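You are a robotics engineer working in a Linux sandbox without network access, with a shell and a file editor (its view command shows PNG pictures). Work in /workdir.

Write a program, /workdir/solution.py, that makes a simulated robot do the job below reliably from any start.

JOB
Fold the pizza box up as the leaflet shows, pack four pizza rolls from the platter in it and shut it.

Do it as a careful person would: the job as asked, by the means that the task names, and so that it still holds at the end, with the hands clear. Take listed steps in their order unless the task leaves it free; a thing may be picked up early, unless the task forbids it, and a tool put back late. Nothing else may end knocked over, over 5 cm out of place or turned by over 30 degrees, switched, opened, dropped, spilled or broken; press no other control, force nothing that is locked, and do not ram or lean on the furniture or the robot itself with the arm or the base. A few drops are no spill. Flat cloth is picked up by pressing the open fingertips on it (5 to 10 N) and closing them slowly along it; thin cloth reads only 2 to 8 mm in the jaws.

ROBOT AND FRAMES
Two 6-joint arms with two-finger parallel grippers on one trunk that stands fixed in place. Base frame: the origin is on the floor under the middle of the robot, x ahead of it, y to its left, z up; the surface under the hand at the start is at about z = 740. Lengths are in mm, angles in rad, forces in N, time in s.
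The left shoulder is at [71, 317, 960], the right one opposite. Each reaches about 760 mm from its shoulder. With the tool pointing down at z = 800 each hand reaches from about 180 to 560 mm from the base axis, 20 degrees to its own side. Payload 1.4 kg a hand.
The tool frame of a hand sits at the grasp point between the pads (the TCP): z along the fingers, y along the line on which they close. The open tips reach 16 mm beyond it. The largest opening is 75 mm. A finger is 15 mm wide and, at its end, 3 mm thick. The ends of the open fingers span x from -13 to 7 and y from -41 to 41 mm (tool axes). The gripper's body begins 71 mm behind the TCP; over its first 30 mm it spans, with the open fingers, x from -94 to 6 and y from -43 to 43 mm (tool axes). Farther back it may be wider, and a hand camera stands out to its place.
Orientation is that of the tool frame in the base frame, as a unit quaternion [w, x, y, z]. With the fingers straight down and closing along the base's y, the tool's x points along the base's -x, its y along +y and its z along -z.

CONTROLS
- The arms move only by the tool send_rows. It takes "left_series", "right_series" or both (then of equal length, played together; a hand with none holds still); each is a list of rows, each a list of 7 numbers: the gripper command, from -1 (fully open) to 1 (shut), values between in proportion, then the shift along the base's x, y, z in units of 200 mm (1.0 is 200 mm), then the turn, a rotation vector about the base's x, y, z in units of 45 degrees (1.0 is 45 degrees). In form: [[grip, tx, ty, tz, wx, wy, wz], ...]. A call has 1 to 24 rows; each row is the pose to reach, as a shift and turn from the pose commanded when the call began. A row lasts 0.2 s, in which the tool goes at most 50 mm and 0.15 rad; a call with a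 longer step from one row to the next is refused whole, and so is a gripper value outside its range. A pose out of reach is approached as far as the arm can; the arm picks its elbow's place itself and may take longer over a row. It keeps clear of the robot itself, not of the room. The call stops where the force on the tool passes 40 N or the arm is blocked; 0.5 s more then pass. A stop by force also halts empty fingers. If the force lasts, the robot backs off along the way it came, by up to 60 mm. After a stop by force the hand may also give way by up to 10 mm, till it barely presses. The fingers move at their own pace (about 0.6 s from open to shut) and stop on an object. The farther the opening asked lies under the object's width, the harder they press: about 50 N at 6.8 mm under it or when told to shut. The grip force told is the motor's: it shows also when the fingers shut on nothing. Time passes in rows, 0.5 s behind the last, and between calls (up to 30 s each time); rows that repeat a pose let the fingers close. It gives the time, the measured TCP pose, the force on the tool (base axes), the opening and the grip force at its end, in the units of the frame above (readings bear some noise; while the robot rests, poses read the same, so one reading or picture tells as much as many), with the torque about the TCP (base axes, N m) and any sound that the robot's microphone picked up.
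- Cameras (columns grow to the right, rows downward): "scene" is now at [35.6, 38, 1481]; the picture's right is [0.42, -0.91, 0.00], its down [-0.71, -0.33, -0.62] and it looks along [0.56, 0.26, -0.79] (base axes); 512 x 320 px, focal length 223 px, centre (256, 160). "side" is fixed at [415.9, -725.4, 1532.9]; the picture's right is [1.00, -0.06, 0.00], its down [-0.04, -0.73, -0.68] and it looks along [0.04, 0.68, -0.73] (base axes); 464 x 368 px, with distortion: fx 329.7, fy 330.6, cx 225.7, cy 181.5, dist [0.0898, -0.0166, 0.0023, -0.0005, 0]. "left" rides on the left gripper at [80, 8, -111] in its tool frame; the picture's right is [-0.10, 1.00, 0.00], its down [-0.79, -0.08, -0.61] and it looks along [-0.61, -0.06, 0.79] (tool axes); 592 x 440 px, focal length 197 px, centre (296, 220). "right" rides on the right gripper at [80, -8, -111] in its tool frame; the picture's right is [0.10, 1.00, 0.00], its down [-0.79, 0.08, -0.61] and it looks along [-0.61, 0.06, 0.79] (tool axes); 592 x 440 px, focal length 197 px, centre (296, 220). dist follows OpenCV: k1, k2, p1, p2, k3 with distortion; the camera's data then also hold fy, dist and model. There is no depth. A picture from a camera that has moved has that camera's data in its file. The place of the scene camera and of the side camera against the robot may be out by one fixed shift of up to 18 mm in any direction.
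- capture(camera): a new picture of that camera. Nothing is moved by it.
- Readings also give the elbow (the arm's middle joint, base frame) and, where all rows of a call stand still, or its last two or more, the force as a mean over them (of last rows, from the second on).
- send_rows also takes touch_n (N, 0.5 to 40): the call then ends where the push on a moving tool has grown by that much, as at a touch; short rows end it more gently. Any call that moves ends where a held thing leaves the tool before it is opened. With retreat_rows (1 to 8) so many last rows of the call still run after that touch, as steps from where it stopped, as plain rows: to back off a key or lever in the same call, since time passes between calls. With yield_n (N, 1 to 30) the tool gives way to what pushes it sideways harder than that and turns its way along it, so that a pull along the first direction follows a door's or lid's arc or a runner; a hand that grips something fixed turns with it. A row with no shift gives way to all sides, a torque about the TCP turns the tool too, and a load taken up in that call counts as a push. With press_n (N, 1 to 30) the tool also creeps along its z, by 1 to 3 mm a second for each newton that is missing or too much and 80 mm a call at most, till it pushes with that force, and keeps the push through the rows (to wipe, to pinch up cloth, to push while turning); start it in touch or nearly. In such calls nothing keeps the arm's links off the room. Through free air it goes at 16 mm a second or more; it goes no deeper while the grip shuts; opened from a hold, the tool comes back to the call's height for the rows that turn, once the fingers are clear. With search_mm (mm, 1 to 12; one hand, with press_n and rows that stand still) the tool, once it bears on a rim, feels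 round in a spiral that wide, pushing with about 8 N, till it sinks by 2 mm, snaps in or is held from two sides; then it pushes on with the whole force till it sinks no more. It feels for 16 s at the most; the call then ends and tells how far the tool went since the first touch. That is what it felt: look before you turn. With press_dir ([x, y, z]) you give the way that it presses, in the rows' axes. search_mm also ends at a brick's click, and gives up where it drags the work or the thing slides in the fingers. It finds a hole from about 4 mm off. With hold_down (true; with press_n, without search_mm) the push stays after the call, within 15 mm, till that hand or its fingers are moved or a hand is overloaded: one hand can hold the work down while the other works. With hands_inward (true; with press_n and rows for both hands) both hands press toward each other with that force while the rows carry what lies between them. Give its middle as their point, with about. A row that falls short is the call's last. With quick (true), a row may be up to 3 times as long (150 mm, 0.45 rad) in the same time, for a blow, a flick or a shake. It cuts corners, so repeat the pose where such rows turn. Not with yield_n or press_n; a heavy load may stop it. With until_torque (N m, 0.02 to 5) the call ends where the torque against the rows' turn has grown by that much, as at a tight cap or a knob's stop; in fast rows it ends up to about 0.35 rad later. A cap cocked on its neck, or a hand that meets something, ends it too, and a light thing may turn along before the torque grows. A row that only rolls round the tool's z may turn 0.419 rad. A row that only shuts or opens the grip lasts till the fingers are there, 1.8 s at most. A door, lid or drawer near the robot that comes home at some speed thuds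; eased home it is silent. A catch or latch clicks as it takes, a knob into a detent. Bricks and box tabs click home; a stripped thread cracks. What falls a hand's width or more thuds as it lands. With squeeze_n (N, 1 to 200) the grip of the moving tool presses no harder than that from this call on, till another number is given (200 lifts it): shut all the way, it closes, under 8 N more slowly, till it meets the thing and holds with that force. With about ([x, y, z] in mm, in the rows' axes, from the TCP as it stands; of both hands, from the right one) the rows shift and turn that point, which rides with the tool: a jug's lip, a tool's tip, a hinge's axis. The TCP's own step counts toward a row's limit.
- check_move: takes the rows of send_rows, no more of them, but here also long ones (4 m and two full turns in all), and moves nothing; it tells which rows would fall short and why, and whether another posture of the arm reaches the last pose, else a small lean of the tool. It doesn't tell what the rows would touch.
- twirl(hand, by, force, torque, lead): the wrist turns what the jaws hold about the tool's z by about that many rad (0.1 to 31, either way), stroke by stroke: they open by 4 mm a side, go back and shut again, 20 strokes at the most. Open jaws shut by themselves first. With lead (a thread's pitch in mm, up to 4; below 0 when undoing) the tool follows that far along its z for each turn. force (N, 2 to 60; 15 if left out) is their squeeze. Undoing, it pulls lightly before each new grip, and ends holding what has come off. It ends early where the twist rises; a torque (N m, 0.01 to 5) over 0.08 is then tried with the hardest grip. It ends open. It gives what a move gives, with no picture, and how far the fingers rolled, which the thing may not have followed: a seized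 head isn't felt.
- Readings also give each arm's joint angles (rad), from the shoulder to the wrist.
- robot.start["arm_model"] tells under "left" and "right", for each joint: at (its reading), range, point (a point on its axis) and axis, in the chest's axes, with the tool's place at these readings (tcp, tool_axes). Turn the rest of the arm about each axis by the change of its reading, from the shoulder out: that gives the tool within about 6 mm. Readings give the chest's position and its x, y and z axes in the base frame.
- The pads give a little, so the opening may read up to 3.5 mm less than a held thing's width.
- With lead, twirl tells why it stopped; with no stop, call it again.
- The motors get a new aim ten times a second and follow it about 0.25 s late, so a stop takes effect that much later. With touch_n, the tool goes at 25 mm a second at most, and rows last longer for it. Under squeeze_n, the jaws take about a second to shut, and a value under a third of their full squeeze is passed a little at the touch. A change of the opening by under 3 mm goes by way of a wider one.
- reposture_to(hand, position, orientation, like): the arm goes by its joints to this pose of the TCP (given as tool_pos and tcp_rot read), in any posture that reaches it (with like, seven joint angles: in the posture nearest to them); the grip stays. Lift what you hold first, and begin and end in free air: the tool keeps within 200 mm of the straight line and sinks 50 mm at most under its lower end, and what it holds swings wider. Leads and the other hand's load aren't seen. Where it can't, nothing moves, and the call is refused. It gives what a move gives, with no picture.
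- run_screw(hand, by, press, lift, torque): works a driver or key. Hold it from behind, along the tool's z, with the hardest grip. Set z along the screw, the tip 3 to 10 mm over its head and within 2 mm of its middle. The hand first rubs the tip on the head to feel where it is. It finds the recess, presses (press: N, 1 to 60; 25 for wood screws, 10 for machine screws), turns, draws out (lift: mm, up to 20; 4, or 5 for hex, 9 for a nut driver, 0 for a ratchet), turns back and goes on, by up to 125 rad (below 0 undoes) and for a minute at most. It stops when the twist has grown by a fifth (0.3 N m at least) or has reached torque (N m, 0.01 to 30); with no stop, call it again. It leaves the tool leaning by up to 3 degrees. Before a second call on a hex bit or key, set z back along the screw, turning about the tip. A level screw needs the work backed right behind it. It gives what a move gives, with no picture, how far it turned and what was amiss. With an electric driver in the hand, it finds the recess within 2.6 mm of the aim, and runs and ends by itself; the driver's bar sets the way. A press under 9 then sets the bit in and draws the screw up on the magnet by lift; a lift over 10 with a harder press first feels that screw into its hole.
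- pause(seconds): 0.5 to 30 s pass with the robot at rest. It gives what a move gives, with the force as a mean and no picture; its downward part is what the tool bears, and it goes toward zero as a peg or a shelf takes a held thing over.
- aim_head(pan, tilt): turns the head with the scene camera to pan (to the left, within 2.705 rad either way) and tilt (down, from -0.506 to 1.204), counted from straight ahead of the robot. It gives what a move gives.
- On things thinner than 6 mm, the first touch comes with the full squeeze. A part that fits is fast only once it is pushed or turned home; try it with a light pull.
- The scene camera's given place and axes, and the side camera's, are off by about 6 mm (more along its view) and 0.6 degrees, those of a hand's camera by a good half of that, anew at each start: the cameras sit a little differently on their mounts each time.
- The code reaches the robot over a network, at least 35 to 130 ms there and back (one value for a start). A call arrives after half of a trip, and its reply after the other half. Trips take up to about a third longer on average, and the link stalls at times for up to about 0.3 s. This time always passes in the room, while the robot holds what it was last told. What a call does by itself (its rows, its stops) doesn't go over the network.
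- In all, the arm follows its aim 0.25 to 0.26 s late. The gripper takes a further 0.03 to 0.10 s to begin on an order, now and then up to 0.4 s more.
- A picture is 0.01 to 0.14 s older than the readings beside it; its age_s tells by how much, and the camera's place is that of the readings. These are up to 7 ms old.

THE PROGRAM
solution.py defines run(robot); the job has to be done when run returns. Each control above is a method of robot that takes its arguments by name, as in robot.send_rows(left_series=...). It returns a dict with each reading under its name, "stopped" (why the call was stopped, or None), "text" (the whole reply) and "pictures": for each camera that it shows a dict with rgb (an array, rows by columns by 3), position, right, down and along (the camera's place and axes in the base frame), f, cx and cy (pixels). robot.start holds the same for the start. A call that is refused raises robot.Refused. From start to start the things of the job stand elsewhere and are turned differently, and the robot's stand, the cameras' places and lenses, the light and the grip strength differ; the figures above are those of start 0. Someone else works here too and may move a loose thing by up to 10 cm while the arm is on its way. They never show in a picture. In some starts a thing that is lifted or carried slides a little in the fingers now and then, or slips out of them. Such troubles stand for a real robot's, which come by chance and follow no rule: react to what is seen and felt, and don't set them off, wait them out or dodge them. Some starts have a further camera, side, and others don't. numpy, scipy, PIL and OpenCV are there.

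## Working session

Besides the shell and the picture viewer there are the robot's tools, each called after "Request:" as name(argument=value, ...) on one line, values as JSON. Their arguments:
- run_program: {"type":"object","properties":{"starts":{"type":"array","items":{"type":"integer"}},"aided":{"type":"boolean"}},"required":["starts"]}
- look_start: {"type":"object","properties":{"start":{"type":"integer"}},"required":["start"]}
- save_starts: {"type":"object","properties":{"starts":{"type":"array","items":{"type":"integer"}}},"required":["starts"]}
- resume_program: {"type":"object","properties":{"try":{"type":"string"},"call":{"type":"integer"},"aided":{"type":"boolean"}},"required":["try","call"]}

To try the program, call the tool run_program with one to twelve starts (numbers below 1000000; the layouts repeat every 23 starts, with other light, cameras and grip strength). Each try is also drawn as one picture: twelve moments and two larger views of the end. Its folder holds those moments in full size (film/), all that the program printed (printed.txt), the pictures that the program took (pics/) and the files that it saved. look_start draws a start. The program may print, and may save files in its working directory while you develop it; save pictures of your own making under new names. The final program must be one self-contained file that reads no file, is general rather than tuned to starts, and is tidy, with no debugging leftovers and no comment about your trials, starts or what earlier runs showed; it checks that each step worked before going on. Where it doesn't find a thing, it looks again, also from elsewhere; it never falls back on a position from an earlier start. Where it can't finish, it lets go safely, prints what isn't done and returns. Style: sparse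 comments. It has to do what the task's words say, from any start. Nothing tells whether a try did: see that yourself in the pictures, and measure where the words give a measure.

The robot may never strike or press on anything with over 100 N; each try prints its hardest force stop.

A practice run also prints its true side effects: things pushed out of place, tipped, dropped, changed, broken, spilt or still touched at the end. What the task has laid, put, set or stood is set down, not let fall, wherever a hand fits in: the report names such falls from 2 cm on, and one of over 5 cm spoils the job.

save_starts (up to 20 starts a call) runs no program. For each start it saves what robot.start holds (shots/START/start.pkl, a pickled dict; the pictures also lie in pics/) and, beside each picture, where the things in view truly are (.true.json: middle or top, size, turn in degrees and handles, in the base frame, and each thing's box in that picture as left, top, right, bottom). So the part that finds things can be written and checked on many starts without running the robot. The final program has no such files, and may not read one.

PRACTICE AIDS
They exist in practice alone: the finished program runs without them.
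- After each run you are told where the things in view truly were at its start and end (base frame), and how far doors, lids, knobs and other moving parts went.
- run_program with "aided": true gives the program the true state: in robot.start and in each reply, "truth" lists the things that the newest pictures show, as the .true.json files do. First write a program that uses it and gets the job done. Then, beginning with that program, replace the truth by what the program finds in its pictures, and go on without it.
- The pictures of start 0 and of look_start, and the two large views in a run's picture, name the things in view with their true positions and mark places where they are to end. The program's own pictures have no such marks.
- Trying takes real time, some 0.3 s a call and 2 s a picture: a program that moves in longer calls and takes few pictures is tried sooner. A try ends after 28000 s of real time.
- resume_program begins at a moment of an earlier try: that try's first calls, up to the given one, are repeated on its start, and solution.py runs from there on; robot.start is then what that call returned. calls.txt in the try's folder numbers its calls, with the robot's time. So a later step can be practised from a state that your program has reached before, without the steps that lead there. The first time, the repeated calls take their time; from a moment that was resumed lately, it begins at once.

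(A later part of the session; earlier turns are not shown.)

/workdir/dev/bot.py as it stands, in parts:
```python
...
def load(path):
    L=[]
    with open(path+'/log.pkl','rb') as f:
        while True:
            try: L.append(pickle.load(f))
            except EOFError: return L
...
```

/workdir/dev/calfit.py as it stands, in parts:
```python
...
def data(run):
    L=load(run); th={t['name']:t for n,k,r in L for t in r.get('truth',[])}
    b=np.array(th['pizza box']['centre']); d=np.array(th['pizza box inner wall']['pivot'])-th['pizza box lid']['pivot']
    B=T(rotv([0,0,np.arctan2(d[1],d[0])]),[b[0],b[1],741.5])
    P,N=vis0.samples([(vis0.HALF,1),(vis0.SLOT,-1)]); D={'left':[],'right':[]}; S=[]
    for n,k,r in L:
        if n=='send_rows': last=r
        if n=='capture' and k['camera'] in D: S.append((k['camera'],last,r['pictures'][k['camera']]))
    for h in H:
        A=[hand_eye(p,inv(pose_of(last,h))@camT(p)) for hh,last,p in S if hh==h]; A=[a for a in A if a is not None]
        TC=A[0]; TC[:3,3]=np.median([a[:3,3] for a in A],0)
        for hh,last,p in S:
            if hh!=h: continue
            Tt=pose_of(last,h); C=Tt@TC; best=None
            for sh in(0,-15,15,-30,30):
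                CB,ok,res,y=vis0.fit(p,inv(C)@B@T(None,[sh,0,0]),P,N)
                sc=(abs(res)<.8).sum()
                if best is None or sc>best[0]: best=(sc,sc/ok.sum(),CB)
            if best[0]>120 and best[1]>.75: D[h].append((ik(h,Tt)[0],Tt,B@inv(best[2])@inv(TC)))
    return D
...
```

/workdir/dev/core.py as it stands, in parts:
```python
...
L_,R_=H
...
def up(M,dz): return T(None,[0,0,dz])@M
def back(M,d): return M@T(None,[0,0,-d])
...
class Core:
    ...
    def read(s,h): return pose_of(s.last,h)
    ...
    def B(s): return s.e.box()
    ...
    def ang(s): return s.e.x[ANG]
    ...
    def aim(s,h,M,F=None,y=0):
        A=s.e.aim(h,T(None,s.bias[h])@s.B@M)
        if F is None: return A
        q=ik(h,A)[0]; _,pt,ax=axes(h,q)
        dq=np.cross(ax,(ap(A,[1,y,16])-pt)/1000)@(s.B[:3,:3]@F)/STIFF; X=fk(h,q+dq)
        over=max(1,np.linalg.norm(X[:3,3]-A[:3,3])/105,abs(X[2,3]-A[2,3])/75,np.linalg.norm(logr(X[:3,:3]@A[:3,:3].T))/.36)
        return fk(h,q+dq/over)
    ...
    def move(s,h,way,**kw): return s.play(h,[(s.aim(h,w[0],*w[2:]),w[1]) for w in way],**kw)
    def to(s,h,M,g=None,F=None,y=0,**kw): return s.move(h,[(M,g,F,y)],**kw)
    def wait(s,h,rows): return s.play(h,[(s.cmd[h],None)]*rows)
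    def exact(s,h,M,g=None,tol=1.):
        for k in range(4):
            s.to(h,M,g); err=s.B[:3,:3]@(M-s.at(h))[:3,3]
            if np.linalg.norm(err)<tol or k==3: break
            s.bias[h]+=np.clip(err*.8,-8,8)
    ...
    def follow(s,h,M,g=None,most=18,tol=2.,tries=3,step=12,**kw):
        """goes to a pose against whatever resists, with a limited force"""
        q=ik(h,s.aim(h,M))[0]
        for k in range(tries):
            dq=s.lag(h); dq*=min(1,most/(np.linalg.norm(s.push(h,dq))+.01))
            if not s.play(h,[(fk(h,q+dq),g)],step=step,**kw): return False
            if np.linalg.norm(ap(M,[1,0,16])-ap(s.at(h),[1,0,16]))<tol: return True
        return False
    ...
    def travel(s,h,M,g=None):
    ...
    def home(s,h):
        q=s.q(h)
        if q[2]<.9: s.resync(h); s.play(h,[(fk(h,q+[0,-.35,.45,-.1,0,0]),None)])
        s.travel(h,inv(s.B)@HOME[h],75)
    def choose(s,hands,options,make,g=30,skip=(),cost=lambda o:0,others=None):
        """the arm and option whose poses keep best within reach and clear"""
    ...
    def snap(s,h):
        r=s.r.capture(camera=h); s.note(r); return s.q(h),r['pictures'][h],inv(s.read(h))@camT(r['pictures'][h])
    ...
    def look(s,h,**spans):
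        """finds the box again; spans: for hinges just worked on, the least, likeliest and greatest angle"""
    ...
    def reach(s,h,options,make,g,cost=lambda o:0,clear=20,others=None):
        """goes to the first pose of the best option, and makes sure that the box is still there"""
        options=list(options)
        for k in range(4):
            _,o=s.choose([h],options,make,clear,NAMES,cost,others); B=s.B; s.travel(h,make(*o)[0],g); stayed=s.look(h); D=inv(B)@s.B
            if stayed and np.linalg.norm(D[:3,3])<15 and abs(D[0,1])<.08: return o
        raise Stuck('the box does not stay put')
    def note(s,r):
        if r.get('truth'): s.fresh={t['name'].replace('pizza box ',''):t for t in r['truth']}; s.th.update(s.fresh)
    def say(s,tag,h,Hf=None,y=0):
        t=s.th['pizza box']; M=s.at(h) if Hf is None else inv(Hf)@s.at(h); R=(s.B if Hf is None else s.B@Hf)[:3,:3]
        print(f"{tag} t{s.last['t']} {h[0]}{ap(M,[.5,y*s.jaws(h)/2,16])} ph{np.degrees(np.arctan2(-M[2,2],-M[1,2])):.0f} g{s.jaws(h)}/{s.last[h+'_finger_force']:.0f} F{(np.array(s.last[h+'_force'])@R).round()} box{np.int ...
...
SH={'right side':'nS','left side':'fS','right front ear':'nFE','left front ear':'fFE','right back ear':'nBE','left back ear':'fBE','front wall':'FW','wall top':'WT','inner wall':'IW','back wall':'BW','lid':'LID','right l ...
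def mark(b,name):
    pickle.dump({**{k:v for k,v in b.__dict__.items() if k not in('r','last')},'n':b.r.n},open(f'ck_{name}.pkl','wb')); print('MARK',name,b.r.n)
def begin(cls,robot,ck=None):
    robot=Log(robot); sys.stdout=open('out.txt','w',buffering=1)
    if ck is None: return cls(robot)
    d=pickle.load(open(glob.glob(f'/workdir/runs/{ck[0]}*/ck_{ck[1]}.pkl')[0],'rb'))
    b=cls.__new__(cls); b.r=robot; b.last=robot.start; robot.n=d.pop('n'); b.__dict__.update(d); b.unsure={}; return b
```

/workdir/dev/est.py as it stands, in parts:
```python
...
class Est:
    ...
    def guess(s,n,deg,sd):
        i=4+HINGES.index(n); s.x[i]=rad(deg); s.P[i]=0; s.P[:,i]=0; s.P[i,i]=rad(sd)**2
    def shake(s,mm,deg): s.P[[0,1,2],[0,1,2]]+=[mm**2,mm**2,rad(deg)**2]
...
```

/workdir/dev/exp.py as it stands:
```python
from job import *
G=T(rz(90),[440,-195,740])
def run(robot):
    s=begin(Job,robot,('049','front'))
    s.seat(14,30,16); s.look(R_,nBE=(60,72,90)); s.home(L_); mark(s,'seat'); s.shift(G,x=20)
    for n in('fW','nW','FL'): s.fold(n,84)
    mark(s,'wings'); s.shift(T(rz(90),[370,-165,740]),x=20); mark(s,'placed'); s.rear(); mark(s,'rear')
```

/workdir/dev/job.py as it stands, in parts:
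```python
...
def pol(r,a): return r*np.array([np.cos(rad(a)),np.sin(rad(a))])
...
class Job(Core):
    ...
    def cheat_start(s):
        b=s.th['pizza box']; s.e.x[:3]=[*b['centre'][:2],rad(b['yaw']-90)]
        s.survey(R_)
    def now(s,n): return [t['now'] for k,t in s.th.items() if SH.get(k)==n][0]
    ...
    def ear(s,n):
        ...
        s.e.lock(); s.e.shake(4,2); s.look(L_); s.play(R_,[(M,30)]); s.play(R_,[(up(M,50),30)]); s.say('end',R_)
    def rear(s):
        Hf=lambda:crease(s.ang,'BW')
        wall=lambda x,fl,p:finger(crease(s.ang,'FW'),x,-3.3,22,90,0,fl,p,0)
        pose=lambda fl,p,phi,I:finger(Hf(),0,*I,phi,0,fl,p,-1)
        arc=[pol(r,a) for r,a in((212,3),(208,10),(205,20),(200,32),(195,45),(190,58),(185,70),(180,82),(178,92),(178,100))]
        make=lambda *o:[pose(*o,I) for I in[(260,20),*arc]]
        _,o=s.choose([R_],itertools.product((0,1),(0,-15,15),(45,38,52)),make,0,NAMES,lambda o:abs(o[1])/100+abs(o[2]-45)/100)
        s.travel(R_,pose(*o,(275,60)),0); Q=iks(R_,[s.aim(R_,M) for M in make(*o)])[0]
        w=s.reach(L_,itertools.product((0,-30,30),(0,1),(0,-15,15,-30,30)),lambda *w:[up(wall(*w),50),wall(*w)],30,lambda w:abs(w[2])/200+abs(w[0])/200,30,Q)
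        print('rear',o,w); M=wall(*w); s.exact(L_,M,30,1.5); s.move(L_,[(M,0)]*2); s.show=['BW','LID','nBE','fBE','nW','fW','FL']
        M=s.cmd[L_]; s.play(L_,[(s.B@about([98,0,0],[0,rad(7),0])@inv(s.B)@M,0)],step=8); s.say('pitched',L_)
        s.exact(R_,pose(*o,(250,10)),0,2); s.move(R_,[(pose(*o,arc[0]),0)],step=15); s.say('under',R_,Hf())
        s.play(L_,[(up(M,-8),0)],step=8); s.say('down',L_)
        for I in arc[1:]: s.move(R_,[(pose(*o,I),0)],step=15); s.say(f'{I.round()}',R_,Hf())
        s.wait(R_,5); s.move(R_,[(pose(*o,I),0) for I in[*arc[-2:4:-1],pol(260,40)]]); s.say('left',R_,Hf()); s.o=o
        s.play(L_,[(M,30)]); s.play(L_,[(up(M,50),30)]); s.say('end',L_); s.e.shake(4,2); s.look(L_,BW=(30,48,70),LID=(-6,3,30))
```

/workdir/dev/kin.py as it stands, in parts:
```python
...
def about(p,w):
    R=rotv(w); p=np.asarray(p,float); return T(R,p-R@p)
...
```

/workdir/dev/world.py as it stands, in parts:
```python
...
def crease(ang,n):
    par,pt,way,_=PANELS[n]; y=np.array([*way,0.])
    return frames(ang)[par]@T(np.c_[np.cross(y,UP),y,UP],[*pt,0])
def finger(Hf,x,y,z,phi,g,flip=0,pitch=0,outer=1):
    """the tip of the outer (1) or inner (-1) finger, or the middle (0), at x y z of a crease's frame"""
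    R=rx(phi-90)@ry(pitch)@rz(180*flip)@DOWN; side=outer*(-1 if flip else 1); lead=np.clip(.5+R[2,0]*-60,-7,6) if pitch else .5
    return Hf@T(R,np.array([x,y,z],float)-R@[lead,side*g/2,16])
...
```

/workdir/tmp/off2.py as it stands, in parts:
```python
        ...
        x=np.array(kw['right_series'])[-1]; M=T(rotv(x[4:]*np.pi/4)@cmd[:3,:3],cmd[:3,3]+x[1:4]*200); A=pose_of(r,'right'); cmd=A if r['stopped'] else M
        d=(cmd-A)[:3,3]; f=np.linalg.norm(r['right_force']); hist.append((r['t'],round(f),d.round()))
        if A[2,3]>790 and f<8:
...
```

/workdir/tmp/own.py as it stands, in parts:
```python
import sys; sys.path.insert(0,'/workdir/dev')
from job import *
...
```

View /workdir/tmp/m.png

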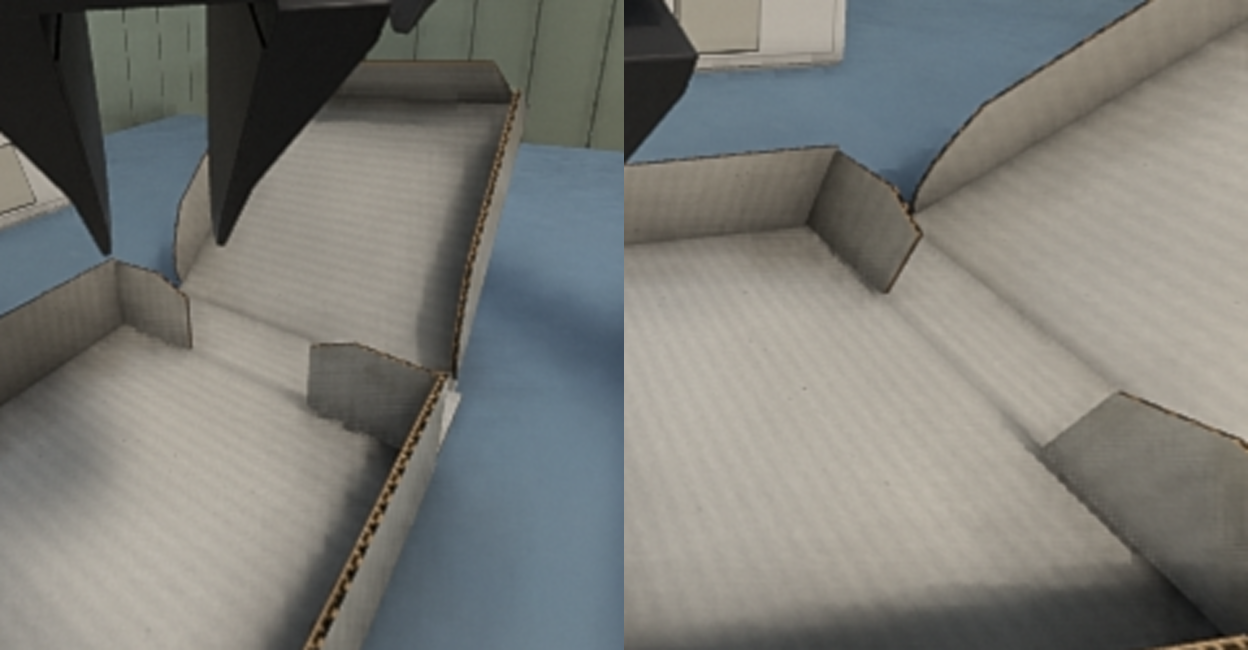

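```bash
cd /workdir; python3 - <<'E'
import sys; sys.path.insert(0,'/workdir/dev')
from job import *
L=load('/workdir/runs/052_start58'); old=None; tt=0
for n,kw,r in L:
    tt=r.get('t',tt); t={SH.get(x['name'].replace('pizza box ',''),''):x for x in r.get('truth',[])}
    v=[(k,round(t[k]['now'])) for k in('nBE','fBE','BW','WT') if k in t]
    if v!=old: print(tt,v,t.get('LID',{}).get('pivot'))
    old=v
print([ (r['t'],l) for n,kw,r in L for l in r.get('text','').split('\n') if 'heard' in l])
E
```

```text
288.3 [('nBE', 71), ('fBE', 84), ('BW', 0), ('WT', 84)] None
289.5 [('nBE', 71), ('fBE', 84), ('BW', 0), ('WT', 69)] None
291.1 [('nBE', 71), ('fBE', 84), ('BW', 0), ('WT', 71)] None
291.9 [('nBE', 71), ('fBE', 84), ('BW', 0), ('WT', 73)] None
293.2 [('nBE', 71), ('fBE', 84), ('BW', 0), ('WT', 75)] None
294.5 [('nBE', 71), ('fBE', 84), ('BW', 0), ('WT', 77)] None
295.8 [('nBE', 71), ('fBE', 84), ('BW', 0), ('WT', 78)] None
296.7 [('nBE', 71), ('fBE', 84), ('BW', 0), ('WT', 77)] None
299.8 [('nBE', 72), ('fBE', 84), ('BW', 0), ('WT', 77)] None
332.6 [('nBE', 72), ('fBE', 84), ('BW', 0)] [425.0, -337.0, 741.0]
464.2 [('nBE', 73), ('fBE', 84), ('BW', 0)] [424.0, -328.0, 741.0]
496.8 [('nBE', 73), ('fBE', 84), ('BW', 0), ('WT', 77)] None
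512.7 [('nBE', 73), ('fBE', 84), ('BW', 0)] [361.0, -306.0, 741.0]
519.6 [('WT', 77)] [361.0, -306.0, 741.0]
524.8 [('WT', 76)] [362.0, -302.0, 763.0]
540.1 [('WT', 77)] [374.0, -289.0, 754.0]
543.7 [('WT', 76)] [369.0, -296.0, 742.0]
550.1 [('nBE', 90), ('WT', 76)] [369.0, -297.0, 742.0]
[]
```

```bash
cd /workdir; python3 - <<'E'
import sys; sys.path.insert(0,'/workdir/dev')
from job import *
L=load('/workdir/runs/052_start58')
for n,kw,r in L[-19:-3]:
    t={x['name']:x for x in r.get('truth',[])}; l=t['pizza box lid']; b=t['pizza box']; d=np.subtract(l['centre'],l['pivot'])
    tot=np.degrees(np.arctan2(d[2],-d[1])); print(r['t'],l['pivot'],b['centre'],b['tilt'],l['now'],'BW',round(tot-l['now'],1),r['right_force'])
E
```

```text
527.5 [362.0, -302.0, 763.0] [363.0, -158.0, 751.0] 6 -1.5 BW 2.8 [0.0, 0.4, 0.6]
528.8 [363.0, -301.0, 762.0] [364.0, -156.0, 751.0] 5 -1.5 BW 2.8 [-5.6, 3.2, 1.6]
529.8 [364.0, -301.0, 744.0] [365.0, -156.0, 741.0] 0 3.2 BW 3.7 [-0.3, -1.6, -1.1]
530.8 [364.0, -300.0, 747.0] [365.0, -156.0, 741.0] 0 6.5 BW 6.6 [5.5, -8.0, -3.1]
532.0 [365.0, -299.0, 751.0] [365.0, -156.0, 741.0] 0 11.2 BW 11.2 [1.4, -4.7, -1.9]
533.2 [365.0, -299.0, 752.0] [366.0, -156.0, 741.0] 0 22.7 BW 12.5 [3.3, -7.9, -0.1]
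534.4 [366.0, -299.0, 752.0] [366.0, -155.0, 741.0] 0 39.7 BW 12.4 [3.2, -5.3, 0.7]
535.6 [366.0, -299.0, 752.0] [366.0, -155.0, 742.0] 0 54.5 BW 13.1 [5.1, -6.5, -0.5]
536.8 [366.0, -299.0, 753.0] [366.0, -155.0, 742.0] 0 68.8 BW 13.1 [2.3, -3.4, 0.0]
537.9 [366.0, -299.0, 752.0] [366.0, -155.0, 741.0] 0 83.8 BW 12.5 [3.2, -2.8, 0.3]
539.1 [366.0, -298.0, 754.0] [366.0, -155.0, 742.0] 0 91.3 BW 14.6 [1.4, -2.8, 0.9]
540.1 [374.0, -289.0, 754.0] [372.0, -146.0, 741.0] 0 91.0 BW 14.9 [0.7, -8.0, 4.3]
541.7 [374.0, -289.0, 755.0] [372.0, -146.0, 741.0] 0 90.5 BW 16.0 [-0.1, -7.6, 4.9]
543.7 [369.0, -296.0, 742.0] [369.0, -152.0, 741.0] 0 40.7 BW -0.1 [-5.0, 5.4, -0.7]
544.5 [369.0, -297.0, 742.0] [369.0, -152.0, 741.0] 0 40.6 BW 0.4 [-1.2, 1.8, -1.4]
545.5 [369.0, -297.0, 742.0] [369.0, -152.0, 741.0] 0 40.6 BW 0.4 [-1.0, 1.5, -0.4]
```

```bash
cd /workdir; python3 - <<'E'
p='dev/job.py'; s=open(p).read()
i=s.index("    def rear(s):")
s=s[:i]+'''    def bw(s):
        l=s.th['lid']; d=np.subtract(l['centre'],l['pivot']); tot=np.degrees(np.arctan2(d[2],-d[:2]@s.B[:2,0])); return f"BW {tot-l['now']:.0f} piv{l['pivot']}"
    def rock(s,top=80):
        wall=lambda x,fl,p:finger(crease(s.ang,'nS'),x,*pol(22,s.e.ang('nS')),s.e.ang('nS'),0,fl,p,0)
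        turn=lambda a:about([-96.6,0,0],[0,-rad(a),0])
        make=lambda *w:[up(wall(*w),45)]+[turn(a)@wall(*w) for a in np.linspace(0,top,5)]
        w=s.reach(R_,itertools.product((30,45),(0,1),(0,-15,15,-30,30)),make,30,lambda w:abs(w[2])/200); M=wall(*w); print('rock',w)
        s.exact(R_,M,30,1.5); s.move(R_,[(M,0)]*2); s.show=['BW','LID','nBE','fBE','nW','fW','FL']
        for a in(20,40,60,top): s.move(R_,[(up(turn(b)@M,-3),0) for b in np.linspace(a-15,a,4)]); s.say(f'rock{a}',R_)
        s.move(R_,[(turn(b)@M,0) for b in np.linspace(top,0,14)]); s.say('back',R_); s.to(R_,M,30); s.to(R_,up(M,50)); s.e.shake(5,2); s.look(R_,BW=(15,42,60)); print(s.e.ang('BW'),s.bw())
    def shut(s,r=155,b1=88):
        Hf=lambda:crease(s.ang,'BW'); b0=s.e.ang('BW')
        stop=lambda fl,p,y:finger(crease(s.ang,'FW'),0,y,25,45,0,fl,p,0)
        tip=lambda b,l,off=1.5:pol(48.1,b)+pol(r,b+l)+pol(off,b+l-90)
        pose=lambda fl,p,b,l,off=1.5:finger(Hf(),0,*tip(b,l,off),np.interp(b+l,[90,180],[45,70]),0,fl,p,-1)
        arc=[(b,4) for b in np.linspace(b0,b1,5)]+[(b1,l) for l in(15,25,35,45,55,62,69,75,81,86,90,93)]
        make=lambda *o:[pose(*o,b0,0,40)]+[pose(*o,*a) for a in arc]
        _,o=s.choose([R_],itertools.product((0,1),(0,-15,15)),make,0,NAMES,lambda o:abs(o[1])/100)
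        Q=iks(R_,[s.aim(R_,M) for M in make(*o)])[0]; s.travel(R_,back(make(*o)[0],40),0)
        w=s.reach(L_,itertools.product((0,1),(0,-15,15)),lambda *w:[stop(*w,30),stop(*w,2)],0,lambda w:abs(w[1])/200,0,Q); print('shut',o,w)
        s.exact(L_,stop(*w,3),0); s.to(R_,make(*o)[0]); s.show=['BW','LID','nBE','fBE','nW','fW','FL']
        for a in arc:
            s.follow(R_,pose(*o,*a),0,most=10,tol=3,tries=2); s.say(f'{np.round(a)} {s.bw()}',R_,Hf())
            if a[1] in(55,75,90): s.snap(L_)
        s.wait(R_,5); s.to(R_,up(pose(*o,b1,90),60),step=10); s.say(f'off {s.bw()}',R_); s.to(L_,stop(*w,40)); s.snap(L_); s.last=s.r.pause(seconds=10); s.note(s.last); s.say(f'later {s.bw()}',R_)
'''
open(p,'w').write(s)
open('dev/exp.py','w').write('''from job import *
def run(robot):
    s=begin(Job,robot,('052','placed'))
    s.e.guess('nBE',73,2); M=s.hold2(); s.ear('nBE'); s.to(L_,M); s.home(L_); mark(s,'ear'); s.rock(); mark(s,'rock'); s.shut()
''')
open('dev/job.py','a').write('''    def hold2(s):
        pose=lambda fl,p,z=49.6:finger(crease(s.ang,'FW'),0,-3,z,50,0,fl,p,0)
        h=L_; o=s.reach(h,itertools.product((0,1),(0,-15,15)),lambda *o:[pose(*o,90),pose(*o)],0,lambda o:abs(o[1])/150)
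        s.exact(h,pose(*o,58),0,2); s.move(h,[(pose(*o,51),0,[0,0,-k]) for k in(0,3,6,8)]); s.say('hold',h)
        return pose(*o,100)
''')
E
```

```text
(no output)
```

Request:
resume_program(try="052_start58", call=354, aided=true)

```text
start 58: the program crashed; ended at 620 s after 65 calls; force stops 2, the hardest at 40 N; side effects: none; picture: runs/053_start58/film.png
truly, at the start (base frame, mm): pizza box middle [390.0, -195.0, 741.0], turned -178.0 degrees; pizza roll middle [379.0, 193.0, 754.0], turned -41.0 degrees; pizza box inside top [390.0, -197.0, 743.0], turned -178.0 degrees; pizza roll middle [506.0, 207.0, 754.0], turned -161.0 degrees; pizza roll middle [441.0, 264.0, 754.0], turned 119.0 degrees; pizza roll middle [444.0, 136.0, 754.0], turned 39.0 degrees; pizza box right front ear middle [270.0, -76.0, 741.0], turned to -0.0 degrees (shut 90.0, open 0.0); pizza box right side middle [274.0, -199.0, 741.0], turned to 0.0 degrees (shut 90.0, open 0.0); pizza box front wall middle [386.0, -74.0, 741.0], turned to -0.0 degrees (shut 90.0, open 0.0); pizza box wall top middle [385.0, -47.0, 741.0], turned to -0.0 degrees (shut 90.0, open 0.0); pizza box inner wall middle [384.0, -20.0, 741.0], turned to 0.0 degrees (shut 90.0, open 0.0); platter middle [443.0, 200.0, 745.0], turned -41.0 degrees; pizza box right back ear middle [278.0, -319.0, 741.0], turned to 0.0 degrees (shut 90.0, open 0.0); pizza box left front ear middle [501.0, -69.0, 741.0], turned to -0.0 degrees (shut 90.0, open 0.0); pizza box back wall middle [394.0, -316.0, 741.0], turned to -0.0 degrees (shut 90.0, open 0.0); pizza box left side middle [505.0, -192.0, 741.0], turned to 0.0 degrees (shut 90.0, open 0.0)
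truly, at the end (base frame, mm): pizza box middle [557.0, -451.0, 741.0], turned 103.0 degrees; pizza roll middle [379.0, 193.0, 754.0], turned -41.0 degrees; pizza box inside top [555.0, -451.0, 743.0], turned 103.0 degrees; pizza roll middle [506.0, 207.0, 754.0], turned -161.0 degrees; pizza roll middle [441.0, 264.0, 754.0], turned 119.0 degrees; pizza roll middle [444.0, 136.0, 754.0], turned 39.0 degrees; pizza box right lid wing middle [319.0, -419.0, 797.0], turned to 90.5 degrees (shut 90.0, open 0.0); pizza box lid middle [335.0, -504.0, 779.0], turned to 21.9 degrees (shut 90.0, open 0.0); pizza box lid flap middle [261.0, -522.0, 832.0], turned to 92.7 degrees (shut 90.0, open 0.0); pizza box right back ear middle [445.0, -410.0, 766.0], turned to 77.2 degrees (shut 90.0, open 0.0); pizza box back wall middle [440.0, -479.0, 742.0], turned to 1.3 degrees (shut 90.0, open 0.0); pizza box left lid wing middle [360.0, -589.0, 797.0], turned to 84.1 degrees (shut 90.0, open 0.0); pizza box left back ear middle [479.0, -536.0, 766.0], turned to 83.7 degrees (shut 90.0, open 0.0); pizza box right side middle [536.0, -361.0, 766.0], turned to 88.9 degrees (shut 90.0, open 0.0); pizza box left side middle [578.0, -540.0, 766.0], turned to 89.0 degrees (shut 90.0, open 0.0); pizza box wall top middle [648.0, -429.0, 790.0], turned to 86.3 degrees (shut 90.0, open 0.0)
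truly, parts that move: pizza box right front ear turns from 90 (shut) to 0 (open) degrees: -0 at the start, -0 to 90.4 on the way, 89.6 at the end; pizza box right side turns from 90 (shut) to 0 (open) degrees: 0 at the start, 0 to 91.6 on the way, 88.9 at the end; pizza box front wall turns from 90 (shut) to 0 (open) degrees: -0 at the start, -0 to 90.5 on the way, 89.4 at the end; pizza box wall top turns from 90 (shut) to 0 (open) degrees: -0 at the start, -0 to 86.5 on the way, 86.3 at the end; pizza box inner wall turns from 90 (shut) to 0 (open) degrees: 0 at the start, 0 to 109 on the way, 92.8 at the end; pizza box right back ear turns from 90 (shut) to 0 (open) degrees: 0 at the start, 0 to 77.2 on the way, 77.2 at the end; pizza box left front ear turns from 90 (shut) to 0 (open) degrees: -0 at the start, -0 to -0 on the way, -0 at the end; pizza box back wall turns from 90 (shut) to 0 (open) degrees: -0 at the start, -1.3 to 17.7 on the way, 1.3 at the end
Traceback (most recent call last):
  File "/workdir/dev/exp.py", line 4, in run
    s.e.guess('nBE',73,2); M=s.hold2(); s.ear('nBE'); s.to(L_,M); s.home(L_); mark(s,'ear'); s.rock(); mark(s,'rock'); s.shut()
                                                                                                                       ~~~~~~^^
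  File "/workdir/dev/job.py", line 153, in shut
    w=s.reach(L_,itertools.product((0,1),(0,-15,15)),lambda *w:[stop(*w,30),stop(*w,2)],0,lambda w:abs(w[1])/200,0,Q); print('shut',o,w)
  File "/workdir/dev/core.py", line 174, in reach
    _,o=s.choose([h],options,make,clear,NAMES,cost,others); B=s.B; s.travel(h,make(*o)[0],g); stayed=s.look(h); D=inv(B)@s.B
                                                                                                     ~~~~~~^^^
  File "/workdir/dev/core.py", line 169, in look
    raise Stuck('the box is not to be seen')
core.Stuck: the box is not to be seen
```

```bash
cd /workdir; dev/o | cut -c1-190
```

```text
  look 59 l [-14, -15, -15, -13, -14, -15, -16] (13, 0.18, 0.4) hand [-1.4  1.6 -0.9] box [ 1.5 -6.3  1.5] nW:96/91 LOST
  choose -4.46 left (90, 0, 35) 0.15 -36
TIGHT left -41.0 [ 24. -36.]
   > 523.6 ['left hand out of reach, approached as far as the arm can: row 10 (row 10: the arm would meet the other arm; short by 12.0 mm and 0.087 rad)']
RESYNC [158.   26.8 -39.8]
   > 524.4 ['left hand out of reach, approached as far as the arm can: row 1 (row 1: the arm would meet the other arm; short by 15.0 mm and 0.122 rad)']
  look 60 l [18, 16, 0, -55, 12, -21, 3] (60, 0.42, 0.3) hand [0.4 0.  0.7] box [-3.4 -2.7  0.3] nW:96/91 LOST
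  choose -5.34 left (0, 1, 35) -0.08 0
RESYNC [158.6  26.5 -39.9]
REACH left -0.08
   > 527.8 ['left hand out of reach, approached as far as the arm can: row 5 (row 5: the arm would meet the other arm; short by 18.0 mm and 0.087 rad)']
RESYNC [-44.7  83.4 -91.8]
   > 528.6 ['left hand out of reach, approached as far as the arm can: row 1 (row 1: the arm would meet the other arm; short by 26.0 mm and 0.122 rad)']
  look 61 l [78, 76, 72, 60, -36, 59, 12] (115, 0.61, 0.7) hand [0.7 0.1 1. ] box [-2.7 -2.5  0.1] nW:96/91 LOST
  choose -3.89 left (315, 0, 35) 0.39 -28
TIGHT left -10.0 [  7. -28.]
RESYNC [-45.7  82.4 -91.8]
   > 541.0 ['left hand out of reach, approached as far as the arm can: row 18 (row 18: the arm would meet the other arm; short by 25.0 mm and 0.087 rad)']
RESYNC [  9.6  -6.8 -45.2]
   > 541.8 ['left hand out of reach, approached as far as the arm can: row 1 (row 1: the arm would meet the other arm; short by 13.0 mm and 0.035 rad)']
RESYNC [  8.   -5.  -35.8]
   > 543.5 ['left hand out of reach, approached as far as the arm can: row 1 (row 1: the arm would meet the other arm; short by 27.0 mm and 0.0 rad)']
RESYNC [ 23.6 -57.8 -25. ]
   > 544.2 ['left hand out of reach, approached as far as the arm can: row 1 (row 1: the arm would meet the other arm; short by 6.0 mm and 0.087 rad)']
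   > 545.4 ['left hand out of reach, approached as far as the arm can: row 1 (row 1: the arm would meet the other arm; short by 31.0 mm and 0.0 rad)']
   > 546.2 ['left hand out of reach, approached as far as the arm can: row 1 (row 1: the arm would meet the other arm; short by 13.0 mm and 0.0 rad)']
   > 547.0 ['left hand out of reach, approached as far as the arm can: row 1 (row 1: the arm would meet the other arm; short by 14.0 mm and 0.0 rad)']
   > 547.8 ['left hand out of reach, approached as far as the arm can: row 1 (row 1: the arm would meet the other arm; short by 15.0 mm and 0.0 rad)']
   > 548.6 ['left hand out of reach, approached as far as the arm can: row 1 (row 1: the arm would meet the other arm; short by 7.0 mm and 0.0 rad)']
hold t548.6 l[ 66.6  25.8 146.7] ph114 g0.0/38 F[-1. -1.  1.] box[ 362 -161  742],0,0 nS=89
TIGHT right -5.0 [-39.  21.]
   > 551.3 ['right hand out of reach, approached as far as the arm can: row 1 (row 1: the arm would meet the other arm; short by 40.0 mm and 0.052 rad)']
RESYNC [86.3 95.   6.7]
   > 552.1 ['right hand out of reach, approached as far as the arm can: row 1 (row 1: the arm would meet the other arm; short by 8.0 mm and 0.122 rad)']
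   > 554.0 ['right hand out of reach, approached as far as the arm can: row 1 (row 1: the arm would meet the other arm; short by 18.0 mm and 0.0 rad)']
   > 554.8 ['right hand out of reach, approached as far as the arm can: row 1 (row 1: the arm would meet the other arm; short by 12.0 mm and 0.0 rad)']
   > 555.6 ['right hand out of reach, approached as far as the arm can: row 1 (row 1: the arm would meet the other arm; short by 14.0 mm and 0.0 rad)']
   > 556.4 ['right hand out of reach, approached as far as the arm can: row 1 (row 1: the arm would meet the other arm; short by 13.0 mm and 0.0 rad)']
   > 559.2 ['right hand out of reach, approached as far as the arm can: row 1 (row 1: the arm would meet the other arm; short by 18.0 mm and 0.0 rad)']
ear nBE 73.0 72.6
   > 560.9 ['left hand out of reach, approached as far as the arm can: row 1 (row 1: the arm would meet the other arm; short by 25.0 mm and 0.035 rad)']
RESYNC [ 46.  -86.3 -19. ]
MARK ear 390
  choose 0.03 right (45, 0, 30) 0.05 20
RESYNC [118.7 105.3 -15.5]
rock (45, 0, 30)
   > 571.9 ['heard: click, click']
rock20 t577.0 r[ 5.5 92.6 57.1] ph88 g1.9/52 F[ 3. -1.  4.] box[ 363 -184  757],1,8 nBE=73 BW=7 fBE=84 nW=91
rock40 t578.4 r[-16.   89.9  85.6] ph87 g2.2/52 F[ 4. -0.  3.] box[ 366 -200  780],0,20 nBE=74 BW=14 fBE=84 nW=91 LID=6
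rock60 t579.8 r[-53.2  87.1 108.2] ph88 g1.9/52 F[ 3. -3.  4.] box[ 368 -233  801],-1,29 nBE=74 BW=15 fBE=84 nW=91 LID=14
rock80 t581.2 r[-99.5  90.9 115.1] ph88 g2.2/52 F[4. 0. 5.] box[ 364 -281  805],0,31 nBE=75 BW=16 fBE=84 nW=91 LID=16
back t584.6 r[30.9 90.9 59. ] ph87 g2.2/52 F[ 2.  3. 22.] box[ 364 -180  799],2,36 nBE=75 fBE=84 nW=91
   > 585.4 ['stopped in row 1 (right hand): the force on the tool passed its limit at 40 N (the readings are from after the stop); the commanded pose is now the me']
  look 67 r [89, 53, 56] (102, 0.84, 5.1) hand [ 0.5  1.1 -0.3] box [ 7.7 -4.9  1.8] WT:80/86 IW:100/93 BW:60/-1 nW:96/91 
59.99999999999999 BW -1 piv[373.0, -312.0, 741.0]
MARK rock 405
REACH right -0.04
RESYNC [-62.3  40.  -29.3]
   > 597.3 ['right hand out of reach, approached as far as the arm can: row 4 (row 4: joint 4 at its end (1 is at the shoulder); short by 6.0 mm and 0.052 rad)', 'heard: thud', 'stopped in r
  look 68 l [-98, -91, -68, -47, -28, -17, -60] (46, 0.26, 6.1) hand [-2.7  5.4 -2.4] box [138.6 118.7   4.9] nW:96/90 LID:0/22 BW:55/1 WT:80/86 IW:100/93 LOST
  look 69 l [-56, -43, -49, -5, -6, -11, -9] (4, 0.18, 3.8) hand [ 1.1 -0.9  0.7] box [-138.1  122.7  -43.5] nW:96/90 LID:0/22 BW:65/1 WT:80/86 IW:100/93 LOST
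  choose -5.34 left (45, 1, 35) -0.08 0
REACH left -0.08
  look 70 l [-57, -41, -64, -11, -2, -8, -3] (0, 0, 9) hand [0. 0. 0.] box [-130.   114.   -44.5] nW:96/90 LID:0/22 BW:60/1 WT:80/86 IW:100/93 LOST
  look 71 l [-19, -52, -50, -21, -4, -11, -13] (20, 0.29, 3.1) hand [ 3.8  4.1 -0.7] box [ 131.1 -143.4   -2.5] nW:96/90 LID:0/22 BW:60/1 WT:80/86 IW:100/93 LOST
  choose -5.34 left (0, 1, 35) -0.08 0
  look 72 l [-28, -31, -53, -2, -2, 2, -6] (6, 0.5, 1.6) hand [-0.6 -2.2 -0.6] box [119.4 107.9 -16.5] nW:95/90 LID:0/22 BW:59/1 WT:80/86 IW:100/93 LOST
    _,o=s.choose([h],options,make,clear,NAMES,cost,others); B=s.B; s.travel(h,make(*o)[0],g); stayed=s.look(h); D=inv(B)@s.B
                                                                                                     ~~~~~~^^^
  File "/workdir/dev/core.py", line 169, in look
    raise Stuck('the box is not to be seen')
core.Stuck: the box is not to be seen
```

```bash
cd /workdir; python3 - <<'E'
p='dev/job.py'; s=open(p).read()
s=s.replace("itertools.product((30,45),(0,1),(0,-15,15,-30,30)),make,30,lambda w:abs(w[2])/200)","itertools.product((0,),(0,1),(0,-15,15,-30,30)),make,30,lambda w:abs(w[2])/200)")
s=s.replace("s.look(R_,BW=(15,42,60)); print(s.e.ang('BW'),s.bw())","s.e.guess('BW',s.now('BW'),3); s.look(R_); print(s.e.ang('BW'),s.bw())")
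s=s.replace("for k in(0,3,6,8)]); s.say('hold',h)\n        return pose(*o,100)","for k in(0,3,6,10,14,18,8)]); s.say('hold',h)\n        return pose(*o,100)")
open(p,'w').write(s)
open('dev/exp.py','w').write('''from job import *
def run(robot):
    s=begin(Job,robot,('052','placed'))
    s.e.guess('nBE',73,2); s.e.guess('nW',91,2); s.home(R_); s.show=['WT','IW']; M=s.hold2(); s.ear('nBE'); s.to(L_,M); s.home(L_); mark(s,'ear'); s.rock(60); mark(s,'rock')
    if s.now('BW')>15: s.shut()
''')
E
```

```text
(no output)
```

Request:
resume_program(try="052_start58", call=354, aided=true)

```text
start 58: the program ran to its end; ended at 646 s after 84 calls; force stops 0; side effects: pizza box flap is still touched; picture: runs/054_start58/film.png
truly, at the start (base frame, mm): pizza box middle [390.0, -195.0, 741.0], turned -178.0 degrees; pizza roll middle [379.0, 193.0, 754.0], turned -41.0 degrees; pizza box inside top [390.0, -197.0, 743.0], turned -178.0 degrees; pizza roll middle [506.0, 207.0, 754.0], turned -161.0 degrees; pizza roll middle [441.0, 264.0, 754.0], turned 119.0 degrees; pizza roll middle [444.0, 136.0, 754.0], turned 39.0 degrees; pizza box right front ear middle [270.0, -76.0, 741.0], turned to -0.0 degrees (shut 90.0, open 0.0); pizza box right side middle [274.0, -199.0, 741.0], turned to 0.0 degrees (shut 90.0, open 0.0); pizza box front wall middle [386.0, -74.0, 741.0], turned to -0.0 degrees (shut 90.0, open 0.0); pizza box wall top middle [385.0, -47.0, 741.0], turned to -0.0 degrees (shut 90.0, open 0.0); pizza box inner wall middle [384.0, -20.0, 741.0], turned to 0.0 degrees (shut 90.0, open 0.0); platter middle [443.0, 200.0, 745.0], turned -41.0 degrees; pizza box right back ear middle [278.0, -319.0, 741.0], turned to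 0.0 degrees (shut 90.0, open 0.0); pizza box left front ear middle [501.0, -69.0, 741.0], turned to -0.0 degrees (shut 90.0, open 0.0); pizza box back wall middle [394.0, -316.0, 741.0], turned to -0.0 degrees (shut 90.0, open 0.0); pizza box left side middle [505.0, -192.0, 741.0], turned to 0.0 degrees (shut 90.0, open 0.0)
truly, at the end (base frame, mm): pizza box middle [385.0, -81.0, 840.0], turned -162.0 degrees; pizza roll middle [379.0, 193.0, 754.0], turned -41.0 degrees; pizza box inside top [384.0, -80.0, 842.0], turned -162.0 degrees; pizza roll middle [506.0, 207.0, 754.0], turned -161.0 degrees; pizza roll middle [441.0, 264.0, 754.0], turned 119.0 degrees; pizza roll middle [444.0, 136.0, 754.0], turned 39.0 degrees; pizza box wall top middle [371.0, -38.0, 745.0], turned to 74.6 degrees (shut 90.0, open 0.0); pizza box inner wall middle [378.0, -60.0, 750.0], turned to 104.2 degrees (shut 90.0, open 0.0); pizza box front wall middle [379.0, -62.0, 743.0], turned to 89.7 degrees (shut 90.0, open 0.0); pizza box right side middle [290.0, -86.0, 839.0], turned to 88.5 degrees (shut 90.0, open 0.0); pizza box right front ear middle [318.0, -80.0, 746.0], turned to 89.7 degrees (shut 90.0, open 0.0); pizza box right back ear middle [314.0, -74.0, 930.0], turned to 94.3 degrees (shut 90.0, open 0.0); pizza box back wall middle [377.0, -58.0, 950.0], turned to 55.3 degrees (shut 90.0, open 0.0); pizza box left side middle [465.0, -30.0, 839.0], turned to 88.5 degrees (shut 90.0, open 0.0); pizza box left back ear middle [438.0, -34.0, 932.0], turned to 89.9 degrees (shut 90.0, open 0.0); platter middle [443.0, 200.0, 745.0], turned -41.0 degrees
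truly, parts that move: pizza box right front ear turns from 90 (shut) to 0 (open) degrees: -0 at the start, -0 to 90.8 on the way, 89.7 at the end; pizza box right side turns from 90 (shut) to 0 (open) degrees: 0 at the start, 0 to 90.1 on the way, 88.5 at the end; pizza box front wall turns from 90 (shut) to 0 (open) degrees: -0 at the start, -0 to 90.6 on the way, 89.7 at the end; pizza box wall top turns from 90 (shut) to 0 (open) degrees: -0 at the start, -0 to 76.8 on the way, 74.6 at the end; pizza box inner wall turns from 90 (shut) to 0 (open) degrees: 0 at the start, 0 to 104.6 on the way, 104.2 at the end; pizza box right back ear turns from 90 (shut) to 0 (open) degrees: 0 at the start, 0 to 160 on the way, 94.3 at the end; pizza box left front ear turns from 90 (shut) to 0 (open) degrees: -0 at the start, -0 to -0 on the way, -0 at the end; pizza box back wall turns from 90 (shut) to 0 (open) degrees: -0 at the start, -0.1 to 92.4 on the way, 55.3 at the end
```

```bash
cd /workdir; dev/o | cut -c1-190 | head -70
```

```text
  look 59 l [112, 156, 150, 134, 14, 33, -36] (220, 0.66, 1.8) hand [1.1 0.2 1. ] box [ 1.3 -4.8 -0.1]  LOST
  look 61 l [170, 170, 157, 119, 37, 20, -37] (229, 0.69, 0.5) hand [0.4 0.1 0.2] box [-0.7 -1.7  0.4]  
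hold t528.7 l[102.5   0.9  44. ] ph90 g0.0/38 F[-1.  1.  3.] box[ 362 -161  742],0,0 WT=77 IW=102
nBE 0 0 162 t541.4 r[-60.2  79.5  33.5] ph90 g2.2/52 F[ 0. -2.  2.] box[ 361 -161  744],0,2 nBE=160 nS=90
ear nBE 85.0 83.3
MARK ear 380
rock (0, 0, 15)
rock20 t564.0 r[-25.   91.6  51.9] ph89 g2.2/52 F[ 4. -2.  1.] box[ 362 -173  772],0,18 nBE=83 BW=18 fBE=84 nW=91
rock40 t565.4 r[-48.5  90.5  75.9] ph89 g2.2/52 F[ 1. -2.  5.] box[ 363 -190  802],-1,39 nBE=86 BW=39 fBE=84 nW=91
rock60 t566.8 r[-77.4  90.7  90.2] ph88 g2.2/52 F[1. 2. 9.] box[ 363 -216  824],-1,59 nBE=88 BW=59 nW=91 fBE=87
rock60 t568.6 r[-77.2  90.5  90.3] ph88 g2.2/52 F[1. 1. 7.] box[ 363 -216  824],-1,59 nBE=88 BW=59 nW=91 fBE=87
back t572.0 r[-6.7 93.1 24.7] ph89 g2.2/52 F[-3.  2.  1.] box[ 361 -163  742],-1,0 nBE=88 BW=19 fBE=87 nW=91
18.20225064011649 BW 0 piv[361.0, -305.0, 742.0]
MARK rock 394
  look 66 l [153, 141, 132, -6, 31, -2, -49] (190, 0.72, 0.6) hand [ 0.1 -0.6  1. ] box [ 0.2 -0.3 -0. ]  
shut (1, 15) (0, 0)
[18.  4.] BW 26 piv[358.0, -301.0, 762.0] t598.1 r[ -4.7 190.9  73.4] ph45 g0.0/39 F[ 1. -2.  0.] box[ 361 -161  741],-1,0 FL=93 fW=85 nW=91
[36.  4.] BW 37 piv[359.0, -297.0, 776.0] t599.9 r[ -5.5 162.8 125.8] ph45 g0.0/39 F[-4.  5. -2.] box[ 361 -162  745],-1,2 FL=93 LID=3 fW=85 nW=91
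[53.  4.] BW 50 piv[359.0, -289.0, 783.0] t601.6 r[ -5.1 115.8 167.8] ph45 g0.0/40 F[-5.  5. -0.] box[ 362 -162  744],-1,2 FL=93 LID=7 nW=91 fW=85
[71.  4.] BW 63 piv[358.0, -279.0, 834.0] t603.4 r[ -5.4  60.5 195.5] ph45 g0.0/39 F[-3.  3. -0.] box[ 361 -164  766],-1,15 LID=6 FL=93 fW=85 nW=91
[88.  4.] BW 78 piv[360.0, -249.0, 901.0] t605.2 r[ -5.1  -1.4 203.8] ph45 g0.0/40 F[-3.  4.  1.] box[ 362 -159  798],-1,35 LID=4 BW=42 fW=85 nW=91 fBE=87 nBE=88
[88 15] BW 82 piv[361.0, -226.0, 936.0] t606.4 r[ -4.6 -30.3 200.3] ph49 g0.0/39 F[-1.  2.  2.] box[ 362 -153  818],-1,47 BW=36 fBE=87 nBE=88 nW=91 fW=85
[88 25] BW 104 piv[363.0, -202.0, 934.0] t608.4 r[ -6.2 -56.2 193.5] ph52 g0.0/39 F[-2.  2.  2.] box[ 363 -148  816],-1,47 BW=56 fBE=87 nBE=88 nW=91 fW=85
[88 35] BW 138 piv[362.0, -176.0, 919.0] t609.6 r[ -4.4 -82.1 179.5] ph54 g0.0/39 F[-1.  2.  2.] box[ 363 -147  816],-1,48 BW=90 fBE=90 nBE=90 fW=84 nW=91
[88 45] BW 144 piv[369.0, -154.0, 922.0] t611.7 r[ -10.1 -103.2  181.3] ph55 g0.0/39 F[ 4.  8. 12.] box[ 368 -134  817],1,52 BW=91 fBE=112 nBE=112 nW=91 fW=84
[88 55] BW 154 piv[371.0, -121.0, 932.0] t613.7 r[ -13.1 -135.2  187.1] ph52 g0.0/40 F[ 5.  8. 23.] box[ 371 -118  826],2,62 BW=92 nBE=127 fBE=127 nW=91 fW=84
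[88 62] BW 161 piv[374.0, -100.0, 937.0] t615.6 r[ -15.7 -156.2  191.2] ph50 g0.0/40 F[10.  9. 29.] box[ 373 -109  832],3,68 BW=92 nBE=148 fBE=147 LID=-8 nW=91 fW=84
[88 69] BW 170 piv[390.0, -70.0, 943.0] t617.4 r[ -35.8 -184.   192.7] ph46 g0.0/39 F[ 7.  4. 26.] box[388 -98 840],6,78 BW=92 fBE=144 nBE=144 LID=-21 fW=78
   > 618.9 ['stopped in row 2 (right hand): the arm was blocked (hand on something outside); the commanded pose is now the measured one']
[88 75] BW 160 piv[389.0, -75.0, 947.0] t618.9 r[ -84.5 -194.7  209.8] ph42 g0.0/39 F[2. 3. 5.] box[ 393 -103  836],10,79 fBE=93 BW=81 LID=-16 fW=74 nBE=97
   > 622.6 ['stopped in row 13 (right hand): the arm was blocked (hand on something outside); the commanded pose is now the measured one']
[88 81] BW 156 piv[385.0, -58.0, 953.0] t622.6 r[-108.8 -212.5  211.8] ph40 g0.0/40 F[1. 1. 4.] box[393 -96 838],13,87 fBE=92 BW=71 fW=72 LID=-19
[88 86] BW 156 piv[385.0, -58.0, 953.0] t627.4 r[  -0.2 -144.4   54.4] ph71 g0.0/40 F[-3. -2. -1.] box[388 -85 838],19,90 nBE=94 BW=54 fBE=90
[88 90] BW 156 piv[385.0, -58.0, 953.0] t629.0 r[  -2.2 -149.3   47.5] ph71 g0.0/39 F[-5.  0. -2.] box[388 -85 838],19,90 nBE=94 BW=54 fBE=90
[88 93] BW 156 piv[385.0, -58.0, 953.0] t630.7 r[  -1.8 -149.    39.6] ph72 g0.0/39 F[-0. -0.  0.] box[387 -85 838],19,90 nBE=94 BW=54 fBE=90
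off BW 142 piv[375.0, -49.0, 963.0] t634.0 r[46.   7.2 89.4] ph79 g0.0/39 F[-1.  5. -1.] box[386 -86 838],18,90 nBE=94 BW=54 fBE=90 LID=-13
later BW 142 piv[375.0, -49.0, 963.0] t645.5 r[45.9  7.3 89.8] ph79 g0.0/39 F[-0.  0. -0.] box[385 -81 840],18,92 nBE=94 BW=55 fBE=90
```

```bash
cd /workdir; python3 - <<'E'
p='dev/job.py'; s=open(p).read()
i=s.index("    def shut(s"); j=s.index("    def hold2(s)")
s=s[:i]+'''    def lidtip(s,fl,p,b,l,off=1.5):
        r=np.interp(b+l,[50,95],[158,125])
        return finger(crease(s.ang*0,'BW'),0,*(pol(48.1,b)+pol(r,b+l)+pol(off,b+l-90)),np.interp(b+l,[90,180],[45,70]),0,fl,p,-1)
    def shut(s,b1=88):
        Hf=lambda:crease(s.ang,'BW'); b0=s.e.ang('BW'); pose=s.lidtip
        wall=lambda x,fl,p:finger(crease(s.ang,'FW'),x,-3.3,20,90,0,fl,p,0)
        arc=[(b,4) for b in np.linspace(b0,b1,5)]+[(b1,l) for l in(15,25,35)]
        make=lambda *o:[pose(*o,b0,0,30)]+[pose(*o,*a) for a in arc+[(b1,60),(b1,90)]]
        _,o=s.choose([R_],itertools.product((0,1),(0,-15,15)),make,0,NAMES,lambda o:abs(o[1])/100)
        Q=iks(R_,[s.aim(R_,M) for M in make(*o)[:-2]])[0]; s.travel(R_,back(make(*o)[0],60),0)
        w=s.reach(L_,itertools.product((0,),(0,1),(0,-15,15)),lambda *w:[up(wall(*w),50),wall(*w)],30,lambda w:abs(w[2])/200,30,Q); print('shut',o,w)
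        M=wall(*w); s.exact(L_,M,30,1.5); s.move(L_,[(M,0)]*2,squeeze_n=200); s.to(L_,M,0,[0,0,-5]); s.to(R_,make(*o)[0]); s.show=['BW','LID','nBE','fBE','nW','fW','FL']
        for a in arc: s.follow(R_,pose(*o,*a),0,most=6,tol=4,tries=2); s.say(f'{np.round(a)} {s.bw()}',R_,Hf())
        s.to(L_,M,22); s.to(L_,finger(crease(s.ang,'FW'),0,6,56,80,0,*w[1:],0)); s.to(L_,finger(crease(s.ang,'FW'),0,60,70,55,0,*w[1:],0),0); s.say(f'free {s.bw()}',R_,Hf()); s.o=o; s.w=w
    def close(s,b1=88):
        Hf=lambda:crease(s.ang,'BW'); o=s.o; pose=s.lidtip
        for l in(45,55,62,69,75,81,86,90,93):
            s.follow(R_,pose(*o,b1,l),0,most=10,tol=3,tries=2); s.say(f'{l} {s.bw()}',R_,Hf())
            if l in(55,75,90): s.snap(L_)
        s.wait(R_,5); s.to(R_,up(pose(*o,b1,90),60),step=10); s.say(f'off {s.bw()}',R_); s.snap(L_); s.last=s.r.pause(seconds=10); s.note(s.last); s.say(f'later {s.bw()}',R_)
'''+s[j:]
open(p,'w').write(s)
open('dev/exp.py','w').write('''from job import *
def run(robot):
    s=begin(Job,robot,('054','rock'))
    s.shut(); mark(s,'half'); s.close()
''')
E
```

```text
(no output)
```

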